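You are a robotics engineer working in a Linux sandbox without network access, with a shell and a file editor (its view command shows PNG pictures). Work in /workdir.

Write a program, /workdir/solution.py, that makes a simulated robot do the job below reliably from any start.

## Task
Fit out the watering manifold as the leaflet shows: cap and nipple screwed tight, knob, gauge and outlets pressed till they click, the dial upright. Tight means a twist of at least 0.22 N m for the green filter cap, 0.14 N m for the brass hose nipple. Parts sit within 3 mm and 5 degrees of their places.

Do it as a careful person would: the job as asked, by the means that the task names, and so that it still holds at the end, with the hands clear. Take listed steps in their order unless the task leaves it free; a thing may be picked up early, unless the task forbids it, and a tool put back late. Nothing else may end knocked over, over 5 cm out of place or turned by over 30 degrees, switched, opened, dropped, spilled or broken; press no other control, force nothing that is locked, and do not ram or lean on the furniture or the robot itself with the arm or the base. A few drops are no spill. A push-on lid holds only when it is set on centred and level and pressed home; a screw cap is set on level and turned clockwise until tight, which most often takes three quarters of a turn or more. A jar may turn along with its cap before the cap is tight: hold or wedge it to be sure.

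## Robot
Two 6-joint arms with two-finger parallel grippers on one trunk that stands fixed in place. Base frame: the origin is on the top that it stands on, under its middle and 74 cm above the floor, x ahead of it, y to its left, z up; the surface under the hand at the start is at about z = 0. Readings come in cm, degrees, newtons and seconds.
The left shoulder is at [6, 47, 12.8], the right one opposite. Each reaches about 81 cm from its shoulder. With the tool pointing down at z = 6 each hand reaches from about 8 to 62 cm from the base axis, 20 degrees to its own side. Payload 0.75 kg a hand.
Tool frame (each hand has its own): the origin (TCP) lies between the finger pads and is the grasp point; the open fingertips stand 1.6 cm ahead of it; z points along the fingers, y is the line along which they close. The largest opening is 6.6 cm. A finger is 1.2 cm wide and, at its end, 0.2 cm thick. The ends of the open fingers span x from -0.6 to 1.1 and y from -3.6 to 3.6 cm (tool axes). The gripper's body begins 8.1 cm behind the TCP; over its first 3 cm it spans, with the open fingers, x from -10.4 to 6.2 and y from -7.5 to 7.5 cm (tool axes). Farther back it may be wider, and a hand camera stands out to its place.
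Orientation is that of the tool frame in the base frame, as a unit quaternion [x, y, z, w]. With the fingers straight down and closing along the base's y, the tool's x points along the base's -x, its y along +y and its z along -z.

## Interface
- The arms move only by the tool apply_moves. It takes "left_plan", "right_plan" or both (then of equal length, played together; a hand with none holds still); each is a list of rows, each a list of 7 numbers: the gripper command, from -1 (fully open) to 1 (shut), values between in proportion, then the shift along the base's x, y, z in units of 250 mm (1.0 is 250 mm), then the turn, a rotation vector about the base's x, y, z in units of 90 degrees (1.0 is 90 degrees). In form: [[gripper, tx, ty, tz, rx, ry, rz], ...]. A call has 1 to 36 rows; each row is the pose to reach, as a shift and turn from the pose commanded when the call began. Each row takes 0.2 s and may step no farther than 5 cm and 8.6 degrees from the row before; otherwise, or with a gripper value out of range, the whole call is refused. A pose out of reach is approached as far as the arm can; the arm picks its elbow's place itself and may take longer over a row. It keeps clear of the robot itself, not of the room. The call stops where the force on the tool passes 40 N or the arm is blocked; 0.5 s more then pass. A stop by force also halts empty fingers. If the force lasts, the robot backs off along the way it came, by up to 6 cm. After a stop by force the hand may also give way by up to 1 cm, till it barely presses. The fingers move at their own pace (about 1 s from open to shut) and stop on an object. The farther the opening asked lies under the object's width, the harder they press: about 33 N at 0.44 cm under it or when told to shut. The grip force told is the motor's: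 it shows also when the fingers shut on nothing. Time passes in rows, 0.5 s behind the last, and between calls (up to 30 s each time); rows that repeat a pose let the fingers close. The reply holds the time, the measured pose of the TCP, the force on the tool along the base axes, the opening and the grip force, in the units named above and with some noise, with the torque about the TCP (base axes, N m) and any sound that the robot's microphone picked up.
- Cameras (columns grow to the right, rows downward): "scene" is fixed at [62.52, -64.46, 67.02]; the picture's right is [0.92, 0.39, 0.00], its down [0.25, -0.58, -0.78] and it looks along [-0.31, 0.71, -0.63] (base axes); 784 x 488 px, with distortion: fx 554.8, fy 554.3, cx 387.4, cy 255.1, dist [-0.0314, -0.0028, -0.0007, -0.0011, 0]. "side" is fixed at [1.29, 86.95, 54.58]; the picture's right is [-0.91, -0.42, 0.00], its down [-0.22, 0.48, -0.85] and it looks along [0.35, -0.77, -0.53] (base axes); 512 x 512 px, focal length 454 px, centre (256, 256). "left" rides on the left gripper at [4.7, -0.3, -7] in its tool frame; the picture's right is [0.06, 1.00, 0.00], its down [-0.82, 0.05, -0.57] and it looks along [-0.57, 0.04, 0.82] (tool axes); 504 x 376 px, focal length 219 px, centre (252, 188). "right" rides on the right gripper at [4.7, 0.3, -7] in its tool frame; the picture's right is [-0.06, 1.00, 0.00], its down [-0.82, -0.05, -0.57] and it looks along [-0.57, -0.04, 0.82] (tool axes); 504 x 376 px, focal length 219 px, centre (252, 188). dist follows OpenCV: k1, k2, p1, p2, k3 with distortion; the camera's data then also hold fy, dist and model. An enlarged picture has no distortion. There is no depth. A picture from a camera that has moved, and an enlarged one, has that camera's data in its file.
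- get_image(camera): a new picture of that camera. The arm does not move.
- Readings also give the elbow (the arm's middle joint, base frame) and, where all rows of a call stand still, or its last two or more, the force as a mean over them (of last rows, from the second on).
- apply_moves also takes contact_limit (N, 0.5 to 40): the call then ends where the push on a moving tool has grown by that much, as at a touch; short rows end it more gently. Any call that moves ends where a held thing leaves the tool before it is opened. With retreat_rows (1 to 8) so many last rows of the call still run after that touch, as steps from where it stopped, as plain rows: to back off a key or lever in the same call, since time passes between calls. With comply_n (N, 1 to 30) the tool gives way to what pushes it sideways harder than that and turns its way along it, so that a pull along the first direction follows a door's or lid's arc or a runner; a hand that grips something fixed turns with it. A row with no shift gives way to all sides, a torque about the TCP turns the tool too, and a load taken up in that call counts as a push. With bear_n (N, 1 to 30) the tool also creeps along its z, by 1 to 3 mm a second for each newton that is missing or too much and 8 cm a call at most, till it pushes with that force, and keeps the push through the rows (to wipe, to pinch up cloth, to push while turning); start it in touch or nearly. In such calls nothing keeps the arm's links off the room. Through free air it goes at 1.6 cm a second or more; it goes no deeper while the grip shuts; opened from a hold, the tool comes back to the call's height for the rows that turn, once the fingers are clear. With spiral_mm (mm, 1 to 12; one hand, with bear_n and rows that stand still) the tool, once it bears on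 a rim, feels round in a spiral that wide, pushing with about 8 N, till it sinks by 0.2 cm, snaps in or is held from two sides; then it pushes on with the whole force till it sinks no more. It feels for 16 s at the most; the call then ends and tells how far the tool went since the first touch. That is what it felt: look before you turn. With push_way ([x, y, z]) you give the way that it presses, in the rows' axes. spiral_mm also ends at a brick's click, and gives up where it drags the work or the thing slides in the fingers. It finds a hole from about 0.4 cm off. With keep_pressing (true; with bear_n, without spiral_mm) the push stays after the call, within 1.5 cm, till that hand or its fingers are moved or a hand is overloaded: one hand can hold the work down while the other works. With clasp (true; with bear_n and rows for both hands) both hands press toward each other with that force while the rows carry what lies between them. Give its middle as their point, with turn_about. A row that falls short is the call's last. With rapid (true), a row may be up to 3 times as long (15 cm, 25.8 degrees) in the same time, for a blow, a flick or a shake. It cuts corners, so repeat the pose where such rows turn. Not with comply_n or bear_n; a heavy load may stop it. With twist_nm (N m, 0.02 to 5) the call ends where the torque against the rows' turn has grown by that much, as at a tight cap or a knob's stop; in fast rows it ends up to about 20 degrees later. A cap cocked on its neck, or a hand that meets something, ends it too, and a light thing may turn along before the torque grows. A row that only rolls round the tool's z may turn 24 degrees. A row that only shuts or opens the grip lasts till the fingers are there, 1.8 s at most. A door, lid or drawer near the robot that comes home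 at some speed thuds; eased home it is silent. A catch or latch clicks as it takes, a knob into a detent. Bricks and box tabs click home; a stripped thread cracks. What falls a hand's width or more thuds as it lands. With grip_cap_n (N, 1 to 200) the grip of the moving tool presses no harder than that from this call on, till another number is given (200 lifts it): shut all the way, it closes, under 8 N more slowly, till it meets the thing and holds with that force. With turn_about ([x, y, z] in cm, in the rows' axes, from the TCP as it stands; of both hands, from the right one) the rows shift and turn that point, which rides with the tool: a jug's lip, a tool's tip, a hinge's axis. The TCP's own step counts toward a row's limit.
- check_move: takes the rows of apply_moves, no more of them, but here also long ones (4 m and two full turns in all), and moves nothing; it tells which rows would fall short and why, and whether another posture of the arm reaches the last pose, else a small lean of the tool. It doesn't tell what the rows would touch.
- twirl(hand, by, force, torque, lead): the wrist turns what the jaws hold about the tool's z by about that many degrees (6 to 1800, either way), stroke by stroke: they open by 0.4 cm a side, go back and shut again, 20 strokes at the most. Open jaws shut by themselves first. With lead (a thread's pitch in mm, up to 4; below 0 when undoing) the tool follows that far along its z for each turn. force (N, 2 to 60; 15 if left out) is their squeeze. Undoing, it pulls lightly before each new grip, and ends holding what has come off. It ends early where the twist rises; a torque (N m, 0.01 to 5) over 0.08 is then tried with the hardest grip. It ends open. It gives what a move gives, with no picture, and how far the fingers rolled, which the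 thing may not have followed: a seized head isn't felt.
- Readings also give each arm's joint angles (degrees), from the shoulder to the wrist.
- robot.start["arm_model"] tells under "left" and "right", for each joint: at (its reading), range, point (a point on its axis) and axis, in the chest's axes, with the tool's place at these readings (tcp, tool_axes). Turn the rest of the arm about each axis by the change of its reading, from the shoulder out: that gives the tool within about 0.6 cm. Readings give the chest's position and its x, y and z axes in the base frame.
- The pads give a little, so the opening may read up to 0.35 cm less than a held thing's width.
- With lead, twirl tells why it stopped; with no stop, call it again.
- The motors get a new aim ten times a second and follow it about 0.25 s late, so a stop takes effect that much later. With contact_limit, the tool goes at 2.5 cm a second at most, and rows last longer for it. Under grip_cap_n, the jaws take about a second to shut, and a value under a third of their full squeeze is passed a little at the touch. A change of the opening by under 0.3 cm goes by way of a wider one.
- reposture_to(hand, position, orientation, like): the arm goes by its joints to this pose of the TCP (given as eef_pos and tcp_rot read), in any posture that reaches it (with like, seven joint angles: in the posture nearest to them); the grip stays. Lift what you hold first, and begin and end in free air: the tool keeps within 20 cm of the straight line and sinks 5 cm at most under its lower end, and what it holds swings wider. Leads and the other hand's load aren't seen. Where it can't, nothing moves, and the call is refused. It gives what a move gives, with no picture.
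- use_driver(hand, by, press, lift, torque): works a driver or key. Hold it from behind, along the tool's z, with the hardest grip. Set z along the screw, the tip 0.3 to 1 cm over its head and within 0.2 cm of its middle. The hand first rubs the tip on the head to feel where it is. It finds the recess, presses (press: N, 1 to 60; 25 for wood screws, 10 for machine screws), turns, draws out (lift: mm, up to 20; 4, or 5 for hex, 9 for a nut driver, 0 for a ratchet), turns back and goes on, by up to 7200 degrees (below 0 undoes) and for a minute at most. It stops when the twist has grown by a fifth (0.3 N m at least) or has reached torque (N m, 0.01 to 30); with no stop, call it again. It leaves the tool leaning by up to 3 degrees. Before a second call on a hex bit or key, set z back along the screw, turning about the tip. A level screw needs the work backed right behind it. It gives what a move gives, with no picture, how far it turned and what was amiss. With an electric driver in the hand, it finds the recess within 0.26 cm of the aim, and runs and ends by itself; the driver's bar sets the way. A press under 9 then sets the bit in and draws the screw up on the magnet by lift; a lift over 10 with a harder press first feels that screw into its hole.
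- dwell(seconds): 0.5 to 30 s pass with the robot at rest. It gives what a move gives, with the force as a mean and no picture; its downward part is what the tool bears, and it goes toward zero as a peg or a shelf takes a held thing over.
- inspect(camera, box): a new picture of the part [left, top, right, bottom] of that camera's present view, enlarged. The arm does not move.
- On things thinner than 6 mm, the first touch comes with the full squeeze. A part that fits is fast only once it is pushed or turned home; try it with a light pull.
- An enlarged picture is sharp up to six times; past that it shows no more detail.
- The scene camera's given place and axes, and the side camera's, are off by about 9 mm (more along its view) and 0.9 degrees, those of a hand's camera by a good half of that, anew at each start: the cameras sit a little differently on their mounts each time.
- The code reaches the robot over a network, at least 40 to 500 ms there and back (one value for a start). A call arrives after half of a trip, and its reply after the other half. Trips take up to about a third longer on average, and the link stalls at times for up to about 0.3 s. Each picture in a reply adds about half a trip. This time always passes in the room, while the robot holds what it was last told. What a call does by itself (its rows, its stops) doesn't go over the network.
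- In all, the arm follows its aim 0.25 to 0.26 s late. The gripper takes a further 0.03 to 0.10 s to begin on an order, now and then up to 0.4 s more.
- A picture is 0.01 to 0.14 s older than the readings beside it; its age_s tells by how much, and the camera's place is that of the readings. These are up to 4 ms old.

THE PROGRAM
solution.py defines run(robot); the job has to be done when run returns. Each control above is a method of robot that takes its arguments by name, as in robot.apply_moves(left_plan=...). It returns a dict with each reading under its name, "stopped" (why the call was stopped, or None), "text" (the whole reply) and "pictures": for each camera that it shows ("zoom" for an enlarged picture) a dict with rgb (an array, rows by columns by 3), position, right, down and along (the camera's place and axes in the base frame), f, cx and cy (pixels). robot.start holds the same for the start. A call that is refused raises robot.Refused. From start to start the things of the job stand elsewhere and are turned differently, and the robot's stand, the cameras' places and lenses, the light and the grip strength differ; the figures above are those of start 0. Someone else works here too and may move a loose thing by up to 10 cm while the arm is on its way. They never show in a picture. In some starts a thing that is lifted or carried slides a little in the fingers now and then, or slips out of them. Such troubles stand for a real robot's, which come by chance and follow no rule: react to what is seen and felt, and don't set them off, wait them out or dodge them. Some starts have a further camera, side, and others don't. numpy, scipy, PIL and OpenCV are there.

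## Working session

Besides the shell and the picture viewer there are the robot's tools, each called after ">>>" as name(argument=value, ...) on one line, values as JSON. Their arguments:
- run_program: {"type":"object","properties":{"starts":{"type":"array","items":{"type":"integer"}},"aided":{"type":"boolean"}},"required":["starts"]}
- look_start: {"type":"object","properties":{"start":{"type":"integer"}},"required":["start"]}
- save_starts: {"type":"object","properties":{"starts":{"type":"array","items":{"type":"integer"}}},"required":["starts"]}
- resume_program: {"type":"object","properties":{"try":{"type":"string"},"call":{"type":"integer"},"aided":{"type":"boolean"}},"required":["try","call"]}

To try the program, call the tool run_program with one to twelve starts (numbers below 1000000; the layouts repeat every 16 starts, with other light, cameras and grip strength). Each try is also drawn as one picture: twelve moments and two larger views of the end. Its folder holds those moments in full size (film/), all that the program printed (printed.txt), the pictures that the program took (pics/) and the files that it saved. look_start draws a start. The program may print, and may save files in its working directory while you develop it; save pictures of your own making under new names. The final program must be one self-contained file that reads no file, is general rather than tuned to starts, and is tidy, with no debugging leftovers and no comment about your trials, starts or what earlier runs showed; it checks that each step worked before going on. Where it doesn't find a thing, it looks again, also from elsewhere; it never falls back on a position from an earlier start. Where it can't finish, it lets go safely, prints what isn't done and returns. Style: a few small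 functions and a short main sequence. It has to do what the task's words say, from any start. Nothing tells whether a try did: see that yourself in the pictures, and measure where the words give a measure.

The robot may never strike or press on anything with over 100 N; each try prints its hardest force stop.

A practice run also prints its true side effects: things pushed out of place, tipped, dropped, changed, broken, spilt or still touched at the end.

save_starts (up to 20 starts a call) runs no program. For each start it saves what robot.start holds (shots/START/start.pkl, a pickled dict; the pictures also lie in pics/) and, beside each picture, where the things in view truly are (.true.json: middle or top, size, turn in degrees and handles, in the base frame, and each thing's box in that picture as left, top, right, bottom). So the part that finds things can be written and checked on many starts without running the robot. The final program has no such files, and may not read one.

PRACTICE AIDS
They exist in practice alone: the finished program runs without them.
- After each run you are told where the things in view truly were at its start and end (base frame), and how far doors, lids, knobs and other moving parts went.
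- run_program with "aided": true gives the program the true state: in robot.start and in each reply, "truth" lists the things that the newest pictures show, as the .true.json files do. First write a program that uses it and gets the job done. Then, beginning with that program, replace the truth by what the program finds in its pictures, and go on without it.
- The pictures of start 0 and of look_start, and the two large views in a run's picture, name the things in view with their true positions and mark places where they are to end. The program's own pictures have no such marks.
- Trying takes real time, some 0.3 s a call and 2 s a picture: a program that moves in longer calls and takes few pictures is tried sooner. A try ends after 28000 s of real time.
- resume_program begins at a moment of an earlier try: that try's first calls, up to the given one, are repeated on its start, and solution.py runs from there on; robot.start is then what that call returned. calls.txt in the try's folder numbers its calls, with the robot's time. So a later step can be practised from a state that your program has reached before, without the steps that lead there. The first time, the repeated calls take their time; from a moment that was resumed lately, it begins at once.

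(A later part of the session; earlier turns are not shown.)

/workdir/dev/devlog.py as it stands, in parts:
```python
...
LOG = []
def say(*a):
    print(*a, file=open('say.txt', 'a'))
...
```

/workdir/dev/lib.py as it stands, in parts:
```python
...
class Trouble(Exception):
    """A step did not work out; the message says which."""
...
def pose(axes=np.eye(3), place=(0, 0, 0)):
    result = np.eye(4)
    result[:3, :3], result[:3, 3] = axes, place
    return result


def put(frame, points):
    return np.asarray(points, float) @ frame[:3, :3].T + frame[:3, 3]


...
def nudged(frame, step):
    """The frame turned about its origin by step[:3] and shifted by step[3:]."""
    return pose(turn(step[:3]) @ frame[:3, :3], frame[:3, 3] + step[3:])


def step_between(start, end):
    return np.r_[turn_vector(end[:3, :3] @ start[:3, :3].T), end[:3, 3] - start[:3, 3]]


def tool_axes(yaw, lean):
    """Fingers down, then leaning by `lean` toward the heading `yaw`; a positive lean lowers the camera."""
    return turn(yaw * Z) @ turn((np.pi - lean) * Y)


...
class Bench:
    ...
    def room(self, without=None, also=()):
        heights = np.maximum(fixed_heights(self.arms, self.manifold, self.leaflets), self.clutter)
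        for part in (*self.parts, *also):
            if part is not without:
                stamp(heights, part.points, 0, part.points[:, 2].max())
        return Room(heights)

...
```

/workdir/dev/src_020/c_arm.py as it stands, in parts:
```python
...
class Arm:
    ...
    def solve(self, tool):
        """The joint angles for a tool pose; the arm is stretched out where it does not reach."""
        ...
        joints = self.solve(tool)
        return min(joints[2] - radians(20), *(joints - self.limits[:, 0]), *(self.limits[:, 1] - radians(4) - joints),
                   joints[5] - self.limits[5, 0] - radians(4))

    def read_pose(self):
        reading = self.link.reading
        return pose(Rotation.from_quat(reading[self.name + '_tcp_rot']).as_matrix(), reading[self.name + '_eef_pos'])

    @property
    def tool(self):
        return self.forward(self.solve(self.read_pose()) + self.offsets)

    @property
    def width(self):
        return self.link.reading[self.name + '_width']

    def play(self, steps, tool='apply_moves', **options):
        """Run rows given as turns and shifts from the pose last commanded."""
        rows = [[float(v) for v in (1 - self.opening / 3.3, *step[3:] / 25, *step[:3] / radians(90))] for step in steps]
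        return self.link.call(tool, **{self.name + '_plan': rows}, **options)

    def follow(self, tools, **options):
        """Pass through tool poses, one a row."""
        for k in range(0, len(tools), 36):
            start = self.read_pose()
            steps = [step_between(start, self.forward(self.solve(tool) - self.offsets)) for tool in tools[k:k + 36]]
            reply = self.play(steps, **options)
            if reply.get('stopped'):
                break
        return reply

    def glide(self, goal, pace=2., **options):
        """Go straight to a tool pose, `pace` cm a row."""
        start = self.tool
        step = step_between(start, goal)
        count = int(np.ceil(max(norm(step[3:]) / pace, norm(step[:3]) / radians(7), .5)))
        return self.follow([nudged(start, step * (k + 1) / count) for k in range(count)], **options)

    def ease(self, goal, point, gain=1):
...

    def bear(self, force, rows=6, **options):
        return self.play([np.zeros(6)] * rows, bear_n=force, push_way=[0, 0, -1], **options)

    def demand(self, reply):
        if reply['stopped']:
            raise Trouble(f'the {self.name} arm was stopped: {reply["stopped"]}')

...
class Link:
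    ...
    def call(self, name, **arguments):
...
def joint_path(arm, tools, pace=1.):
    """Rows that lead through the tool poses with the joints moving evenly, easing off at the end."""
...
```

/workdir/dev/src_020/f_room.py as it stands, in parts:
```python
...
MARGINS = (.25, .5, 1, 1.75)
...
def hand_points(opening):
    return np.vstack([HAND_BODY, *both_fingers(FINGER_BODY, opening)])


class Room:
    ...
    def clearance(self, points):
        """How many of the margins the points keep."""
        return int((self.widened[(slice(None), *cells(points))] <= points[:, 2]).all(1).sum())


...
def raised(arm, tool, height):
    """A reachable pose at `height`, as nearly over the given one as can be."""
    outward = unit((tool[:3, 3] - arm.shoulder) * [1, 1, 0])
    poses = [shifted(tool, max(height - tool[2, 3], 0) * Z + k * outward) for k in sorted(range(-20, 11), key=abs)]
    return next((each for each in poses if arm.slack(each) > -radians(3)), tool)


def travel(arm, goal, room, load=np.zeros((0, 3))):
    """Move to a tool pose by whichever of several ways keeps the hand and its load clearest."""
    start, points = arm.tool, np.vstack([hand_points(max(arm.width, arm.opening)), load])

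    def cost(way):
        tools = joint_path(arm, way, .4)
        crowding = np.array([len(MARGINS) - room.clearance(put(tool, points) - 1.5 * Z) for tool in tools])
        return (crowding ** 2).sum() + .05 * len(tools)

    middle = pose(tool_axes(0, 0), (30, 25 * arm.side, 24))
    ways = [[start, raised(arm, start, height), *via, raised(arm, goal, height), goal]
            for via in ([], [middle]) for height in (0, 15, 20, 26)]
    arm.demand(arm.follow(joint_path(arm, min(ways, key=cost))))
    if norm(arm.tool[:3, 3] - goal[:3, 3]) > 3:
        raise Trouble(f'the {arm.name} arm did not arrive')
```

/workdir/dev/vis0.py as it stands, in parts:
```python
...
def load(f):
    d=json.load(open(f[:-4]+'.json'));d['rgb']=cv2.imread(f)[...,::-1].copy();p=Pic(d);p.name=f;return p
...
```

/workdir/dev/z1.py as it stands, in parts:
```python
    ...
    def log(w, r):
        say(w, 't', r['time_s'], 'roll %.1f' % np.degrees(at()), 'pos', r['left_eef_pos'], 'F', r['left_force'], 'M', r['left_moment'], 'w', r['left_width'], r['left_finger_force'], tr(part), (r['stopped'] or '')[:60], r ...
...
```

```bash
cd /workdir/dev; cat > z2.py <<'E'
import pickle,numpy as np,sys
np.set_printoptions(precision=2,suppress=True)
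for name in sys.argv[1:]:
    L=pickle.load(open('/workdir/runs/%s/log.pkl'%name,'rb')); last=L[0][2]; out=[]
    for n,k,r,_ in L[1:]:
        if n=='apply_moves':
            a='left' if 'left_plan' in k else 'right'; P=np.array(k[a+'_plan'])
            if abs(P[:,[1,2,4,5,6]]).max()==0 and P[-1,3]>0 and P[0,0]==1:
                out.append('%.1f>%.1f(%.0fN)'%(P[-1,3]*25,r[a+'_eef_pos'][2]-last[a+'_eef_pos'][2],r[a+'_force'][2]-last[a+'_force'][2]))
        if 'left_eef_pos' in r: last=r
    print(' '.join(out))
E
python3 z2.py 020_start13 020_start2; grep -A22 "== gauge" ../runs/020_start2/say.txt | cut -c1-170 | head -70; grep -h "press\|bear4\|  in " ../runs/020_start2/say.txt | cut -c1-90 | head -70
```

```text
3.0>1.2(-14N) 3.0>1.8(-11N) 3.0>1.1(-9N) 3.0>-0.1(-1N) 3.0>1.3(-9N) 3.0>1.5(-6N) 3.0>1.0(-14N) 2.6>1.4(-8N) 8.0>0.0(-5N) 8.0>0.0(-0N) 3.0>1.6(-13N) 6.0>5.1(-6N) 6.2>0.0(-11N) 6.1>0.0(1N) 6.2>0.1(-8N) 6.0>0.0(2N) 5.8>0.1(-5N) 5.7>0.0(-8N) 6.2>0.1(-10N) 6.1>0.0(-1N) 3.0>1.5(-13N) 3.0>2.4(-13N) 3.0>2.5(-5N) 3.0>1.5(-11N) 3.0>2.2(-11N) 3.0>1.6(-10N) 3.0>1.6(-9N) 3.0>1.2(-8N) 3.0>1.4(-9N)
3.0>2.1(-16N) 3.0>1.4(-10N) 3.0>2.0(-14N) 3.0>1.1(-8N) 3.0>1.2(-8N) 5.9>4.2(-10N) 3.0>2.5(-6N) 3.0>1.2(-7N) 3.0>1.4(-10N) 3.0>0.9(-8N) 3.0>1.7(-9N) 3.0>1.6(-11N) 3.0>1.7(-10N) 3.0>1.3(-7N) 3.0>1.4(-10N) 3.0>1.5(-8N) 3.0>1.4(-6N) 3.0>2.3(-6N) 3.0>1.5(-7N) 3.0>1.9(-7N) 3.0>1.1(-12N) 3.0>2.3(-8N) 3.0>1.3(-10N) 3.0>1.9(-7N) 3.0>1.5(-8N) 3.0>1.9(-7N) 3.0>1.4(-10N) 3.0>1.8(-7N)
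== gauge call 255 t 872.6
 study gauge left share 0.80 [44.92 13.83 -0.09] axis [-0.  0.  1.] T[44.9, 13.7] tilt 0 yaw 19.0 z[0.0, 3.9]
dial 1.9859354573113994 110.17671091108876
 pick left [30.  0.] share 0.88 [ 0.04 -0.02  0.09] call 262 t 895.1
  at [ 0.05 -0.01  0.03]
  width 3.79 T[45.0, 13.6] tilt 0 yaw 19.0 z[0.0, 3.9]
   held 0.68 0.68  [-0.34  0.72 -0.07] [-0.1   0.06  0.23] w 3.79 T[36.8, 9.4] tilt 4 yaw -91.0 z[8.7, 12.9]
dial 2.0045844713883967 0.04884067496525546
   held 0.61 0.64  [-0.09  0.51 -0.01] [-0.11  0.03  0.13] w 3.79 T[36.3, 9.5] tilt 1 yaw -91.0 z[7.5, 11.4]
dial 2.057046921780828 0.1726005606884229
   manifold 0.63 [-0.03  0.04 -0.  ]
  miss [-0.67  0.31 -0.05] [ 0.05  0.27 -1.32]
   held 0.71 0.71 SLID [ -1.27 -13.92  -2.25] [-1.17  0.1   0.55] w 3.79 T[36.3, 9.8] tilt 2 yaw -91.0 z[6.4, 10.4]
dial 2.1932112383074975 -4.397854140460019
   manifold 0.62 [-0.02  0.05  0.02]
  miss [13.61  4.47  1.69] [-0.29  1.13  0.29]
   held 0.61 0.68  [-0.17 -0.57 -0.03] [-0.02  0.06 -0.06] w 3.79 T[36.2, 10.3] tilt 12 yaw -89.0 z[6.6, 11.5]
dial 2.1800457194086564 -0.1299318175525812
   manifold 0.61 [-0.06  0.08  0.05]
  miss [ 0.59  0.11 -0.01] [-0.11  0.05 -0.07]
   held 0.58 0.63  [-0.25 -0.12 -0.07] [ 0.02  0.04 -0.07] w 3.79 T[36.1, 10.3] tilt 13 yaw -89.0 z[6.4, 11.4]
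dial 2.165049932015003 0.18067237418397752
   manifold 0.63 [-0.04  0.06  0.03]
--
== gauge call 296 t 953.4
 study gauge left share 0.88 [36.35 10.85  4.11] axis [-0.    0.1   0.99] T[36.4, 10.9] tilt 6 yaw -88.0 z[3.9, 8.3]
dial 1.9772058021000627 4.8969662903433075
 pick left [90. 10.] share 0.69 [ 0.07  0.34 -0.04] call 303 t 972.8
  at [ 0.11 -0.   -0.02]
  width 3.84 T[36.5, 10.9] tilt 6 yaw -88.0 z[3.9, 8.3]
   held 0.48 0.50 SLID [-3.26  3.88  3.18] [-1.    0.38  0.41] w 3.84 T[36.7, 8.9] tilt 31 yaw -93.0 z[9.2, 14.6]
dial 1.316622206295 75.97437201172387
TROUBLE the dial could not be read call 312
   held 0.39 0.40 SLID [0.82 2.08 1.93] [-0.63 -0.26 -0.76] w 3.84 T[16.4, 6.2] tilt 31 yaw -178.0 z[3.3, 8.7]
   STOP stopped in row 13 (left hand): the force on the tool changed by as much as was asked; the commanded pose now lies on the row's line, as far along as the tool got 

== gauge call 320 t 1006.0
  found plug [24.51 -7.18  0.04] 1.15
  found plug [22.28 -1.2   0.01] 1.12
  found dripper [ 23.96 -12.95   0.02] 1.08
  found dripper [47.4  -1.19  0.05] 0.99
  found dripper [14.14 -5.23  0.08] 0.97
  found mister [ 46.06 -25.48   0.71] 0.79
  found mister [ 45.84 -19.93   0.77] 0.77
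  found mister [ 40.78 -25.64   0.76] 0.66
  found nipple [40.54 29.65 -0.04] 0.66
  found gauge [36.42  0.45  1.92] 0.57
 study gauge right share 0.49 [38.47 -0.64  6.97] axis [-0.7   0.01 -0.71] T[16.0, 7.4] tilt 51 yaw 148.0 z[-1.7, 4.6]
TROUBLE the gauge was not where it had been seen call 363

== gauge call 365 t 1119.0
  found plug [24.53 -7.16  0.07] 1.15
  found plug [22.3  -1.19  0.05] 1.11
  found dripper [ 23.95 -12.91  -0.02] 1.09
  found dripper [14.14 -5.21  0.07] 0.96
  found dripper [47.45 -1.17  0.02] 0.96
  found mister [ 46.02 -25.53   0.75] 0.78
  found mister [ 40.81 -25.67   0.83] 0.72
  found mister [ 45.84 -19.93   0.76] 0.71
  found nipple [40.52 29.65 -0.09] 0.66
  found gauge [53.83 -6.1   1.65] 0.59
 study gauge right share 0.52 [57.26 -4.95  2.68] axis [-1.   -0.01  0.03] T[16.0, 7.4] tilt 51 yaw 148.0 z[-1.7, 4.6]
TROUBLE the gauge was not where it had been seen call 409

== gauge call 411 t 1241.9
  found plug [24.5  -7.19  0.09] 1.15
  found dripper [ 23.94 -12.95   0.02] 1.04
  found dripper [47.38 -1.18  0.05] 1.02
  found dripper [14.17 -5.19  0.06] 1.0
  found plug [22.33 -1.2   0.03] 0.99
  in 0.08 0 T[36.5, 15.4] tilt 0 yaw 59.0 z[5.4, 5.9]
  bear4 1.11 0 T[36.4, 15.4] tilt 1 yaw -52.0 z[4.3, 10.1]
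  in 1.11 0 T[36.4, 15.4] tilt 1 yaw -52.0 z[4.3, 10.1]
  bear4 0.45 0 T[36.5, 15.4] tilt 0 yaw 9.0 z[6.3, 10.3]
  in 0.45 0 T[36.5, 15.4] tilt 0 yaw 9.0 z[6.3, 10.3]
  bear4 0.83 0 T[36.5, 21.4] tilt 1 yaw -155.0 z[5.2, 8.5]
  in 0.83 0 T[36.5, 21.4] tilt 1 yaw -155.0 z[5.2, 8.5]
  press 8 -0.13 1 T[36.5, 21.2] tilt 1 yaw -156.0 z[4.2, 7.5]
  bear4 0.11 1 T[36.1, 10.3] tilt 13 yaw -89.0 z[4.8, 9.7]
  in 0.11 1 T[36.1, 10.3] tilt 13 yaw -89.0 z[4.8, 9.7]
  press 8 -0.85 1 T[36.3, 10.5] tilt 13 yaw -89.0 z[3.8, 8.8]
  press 11 -0.85 1 T[36.3, 10.5] tilt 13 yaw -89.0 z[3.8, 8.8]
  press 15 -0.86 1 T[36.4, 10.5] tilt 13 yaw -89.0 z[3.8, 8.8]
  press 20 -0.85 1 T[36.4, 10.5] tilt 13 yaw -89.0 z[3.8, 8.7]
  press 25 -0.90 1 T[36.5, 10.5] tilt 15 yaw -89.0 z[3.8, 8.8]
  bear4 -0.01 1 T[39.5, 0.7] tilt 1 yaw 139.0 z[4.3, 7.3]
  in -0.01 1 T[39.5, 0.7] tilt 1 yaw 139.0 z[4.3, 7.3]
  press 8 -0.11 2 T[39.5, 0.6] tilt 1 yaw 139.0 z[4.2, 7.2]
  bear4 0.22 2 T[33.5, -3.6] tilt 0 yaw -33.0 z[4.5, 7.5]
  in 0.22 2 T[33.5, -3.6] tilt 0 yaw -33.0 z[4.5, 7.5]
  press 8 -0.06 3 T[33.5, -3.6] tilt 0 yaw -33.0 z[4.2, 7.2]
  bear4 0.09 3 T[33.5, 4.8] tilt 1 yaw 4.0 z[4.3, 8.4]
  in 0.09 3 T[33.5, 4.8] tilt 1 yaw 4.0 z[4.3, 8.4]
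  press 8 0.03 4 T[33.5, 4.8] tilt 1 yaw 4.0 z[4.2, 8.3]
  press 8 0.15 4 T[33.5, 4.8] tilt 0 yaw 4.0 z[4.2, 8.3]
  press 11 0.15 4 T[33.5, 4.8] tilt 0 yaw 4.0 z[4.2, 8.3]
  press 15 0.15 4 T[33.5, 4.8] tilt 0 yaw 4.0 z[4.2, 8.3]
  press 20 0.14 4 T[33.5, 4.8] tilt 0 yaw 4.0 z[4.2, 8.3]
  press 25 0.12 4 T[33.5, 4.8] tilt 0 yaw 4.0 z[4.2, 8.3]
  press 8 0.09 4 T[33.5, 4.8] tilt 0 yaw 4.0 z[4.2, 8.3]
  press 11 0.09 4 T[33.5, 4.8] tilt 0 yaw 5.0 z[4.2, 8.3]
  press 15 0.09 4 T[33.5, 4.8] tilt 0 yaw 5.0 z[4.2, 8.3]
  press 20 0.07 4 T[33.5, 4.8] tilt 0 yaw 5.0 z[4.2, 8.3]
  press 25 -0.02 4 T[33.5, 4.8] tilt 0 yaw 5.0 z[4.2, 8.3]
  press 8 0.13 4 T[33.5, 4.8] tilt 0 yaw 6.0 z[4.2, 8.3]
  press 11 0.13 4 T[33.5, 4.8] tilt 0 yaw 6.0 z[4.2, 8.3]
  press 15 0.12 4 T[33.5, 4.8] tilt 0 yaw 6.0 z[4.2, 8.3]
  press 20 0.11 4 T[33.5, 4.8] tilt 0 yaw 6.0 z[4.2, 8.3]
  press 25 -0.02 4 T[33.5, 4.8] tilt 0 yaw 7.0 z[4.2, 8.3]
  press 8 0.11 4 T[33.5, 4.8] tilt 0 yaw 7.0 z[4.2, 8.3]
  press 11 0.11 4 T[33.5, 4.8] tilt 0 yaw 7.0 z[4.2, 8.3]
  press 15 0.10 4 T[33.5, 4.8] tilt 0 yaw 7.0 z[4.2, 8.3]
  press 20 0.08 4 T[33.5, 4.8] tilt 0 yaw 7.0 z[4.2, 8.3]
  press 25 -0.13 4 T[33.5, 4.8] tilt 0 yaw 8.0 z[4.2, 8.3]
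  press 8 -0.08 4 T[33.5, 4.8] tilt 0 yaw 8.0 z[4.2, 8.3]
  press 11 -0.09 4 T[33.5, 4.8] tilt 0 yaw 8.0 z[4.2, 8.3]
  press 15 -0.09 4 T[33.5, 4.8] tilt 0 yaw 8.0 z[4.2, 8.3]
  press 20 -0.11 4 T[33.5, 4.8] tilt 0 yaw 8.0 z[4.2, 8.3]
  press 25 -0.24 4 T[33.5, 4.8] tilt 0 yaw 8.0 z[4.2, 8.3]
  bear4 -0.02 6 T[33.5, 0.6] tilt 0 yaw -102.0 z[4.2, 8.3]
  in -0.02 6 T[33.5, 0.6] tilt 0 yaw -102.0 z[4.2, 8.3]
  press 8 0.13 6 T[33.5, 0.6] tilt 0 yaw -102.0 z[4.2, 8.3]
  press 11 0.13 6 T[33.5, 0.6] tilt 0 yaw -102.0 z[4.2, 8.3]
  press 15 0.12 6 T[33.5, 0.6] tilt 0 yaw -101.0 z[4.2, 8.3]
  press 20 0.09 6 T[33.5, 0.6] tilt 0 yaw -101.0 z[4.2, 8.3]
  press 25 -0.23 6 T[33.5, 0.6] tilt 0 yaw -99.0 z[4.2, 8.3]
  bear4 0.08 6 T[33.5, -7.7] tilt 1 yaw -155.0 z[4.3, 8.4]
  in 0.08 6 T[33.5, -7.7] tilt 1 yaw -155.0 z[4.3, 8.4]
  press 8 0.07 7 T[33.5, -7.8] tilt 1 yaw -155.0 z[4.2, 8.3]
  bear4 0.06 7 T[39.5, 4.7] tilt 1 yaw -43.0 z[4.3, 11.4]
  in 0.06 7 T[39.5, 4.7] tilt 1 yaw -43.0 z[4.3, 11.4]
  press 8 -0.08 8 T[39.5, 4.8] tilt 0 yaw -43.0 z[4.2, 11.3]
  bear4 0.04 9 T[39.5, -3.6] tilt 0 yaw -89.0 z[4.2, 11.3]
  in 0.04 9 T[39.5, -3.6] tilt 0 yaw -89.0 z[4.2, 11.3]
```

```bash
cd /workdir/dev; tail -n 2 ../runs/020_start*/printed.txt; cp -r src src_023; python3 - <<'E'
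import re
def sub(fn, old, new, cnt=1):
    s=open('src/'+fn).read(); assert s.count(old)>=1,(fn,old[:60]); open('src/'+fn,'w').write(s.replace(old,new,cnt))

# ---- arm
sub('c_arm.py',"""            if reply.get('stopped'):
                break
        return reply

    def glide(self, goal, pace=2., **options):
        \"\"\"Go straight to a tool pose, `pace` cm a row.\"\"\"
        start = self.tool
        step = step_between(start, goal)
        count = int(np.ceil(max(norm(step[3:]) / pace, norm(step[:3]) / radians(7), .5)))
        return self.follow([nudged(start, step * (k + 1) / count) for k in range(count)], **options)
""","""            if reply['stopped'] or 'out of reach' in reply['text']:
                break
        return reply
""")
sub('c_arm.py',"def follow(self, tools, **options):","def follow(self, tools):")
sub('c_arm.py',"reply = self.play(steps, **options)\n            if reply['stopped']","reply = self.play(steps)\n            if reply['stopped']")
sub('c_arm.py',"""    def play(self, steps, tool='apply_moves', **options):""","""    @property
    def roll(self):
        return self.solve(self.read_pose())[5]

    @property
    def twist(self):
        \"\"\"The torque (N m) that holds the tool back from rolling clockwise.\"\"\"
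        return -self.read_pose()[:3, 2] @ self.link.reading[self.name + '_moment']

    def play(self, steps, **options):""")
sub('c_arm.py',"self.link.call(tool, **{","self.link.call('apply_moves', **{")
sub('c_arm.py',"""    def bear(self,""","""    def spin(self, angle, depth=0, **options):
        \"\"\"Roll the tool about its own axis, clockwise for a positive angle, and go down by `depth` meanwhile.\"\"\"
        count, step = int(abs(angle) / radians(20)) + 1, np.r_[angle * self.read_pose()[:3, 2], -depth * Z]
        return self.play([step * (k + 1) / count for k in range(count)], **options)

    def bear(self,""")

# ---- travel
s=open('src/f_room.py').read()
i=s.index('def travel(')
s=s[:i]+'''def travel(arm, goal, room, load=np.zeros((0, 3))):
    """Move to a tool pose by whichever of several ways keeps the hand and its load clearest."""
    points = np.vstack([hand_points(max(arm.width, arm.opening)), load])
    middle = pose(tool_axes(0, 0), (30, 25 * arm.side, 24))

    def cost(way):
        tools = joint_path(arm, way, .4)
        crowding = np.array([len(MARGINS) - room.clearance(put(tool, points) - 1.5 * Z) for tool in tools])
        return (crowding ** 2).sum() + .05 * len(tools)

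    for heights in ((0, 15, 20, 26), (0, 15, 20), (0, 15)):
        ways = [[arm.tool, raised(arm, arm.tool, height), *via, raised(arm, goal, height), goal]
                for via in ([], [middle]) for height in heights]
        arm.demand(arm.follow(joint_path(arm, min(ways, key=cost))))
        if norm(arm.tool[:3, 3] - goal[:3, 3]) < 3 and norm(step_between(arm.tool, goal)[:3]) < radians(10):
            return
        say('   not arrived', step_between(arm.tool, goal), 'call', len(LOG))  #dev
    raise Trouble(f'the {arm.name} arm did not arrive')


'''
open('src/f_room.py','w').write(s)
E
python3 - <<'E'
import pickle,glob
for d in glob.glob('/workdir/runs/02[0-3]_*')+glob.glob('/workdir/runs/019_*'):
    try: L=pickle.load(open(d+'/log.pkl','rb'))
    except: continue
    seen=set()
    for n,k,r,_ in L[1:]:
        t=r.get('text','')
        for l in t.split('\n'):
            if 'reach' in l or 'left the' in l or 'slip' in l:
                if l[:30] not in seen: seen.add(l[:30]); print(d[-11:],n,l[:260])
E
```

```text
==> ../runs/020_start13/printed.txt <==
Not done: cap, nipple, dripper, dripper, dripper
calls 1299 real 4448 cpu 953

==> ../runs/020_start2/printed.txt <==
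Not done: nipple, gauge, mister
calls 1411 real 5090 cpu 1107
020_start13 apply_moves left hand out of reach, approached as far as the arm can: row 13 (row 13: joint 5 at its end (1 is at the shoulder); short by 0.9 cm and 3.0 degrees)
```

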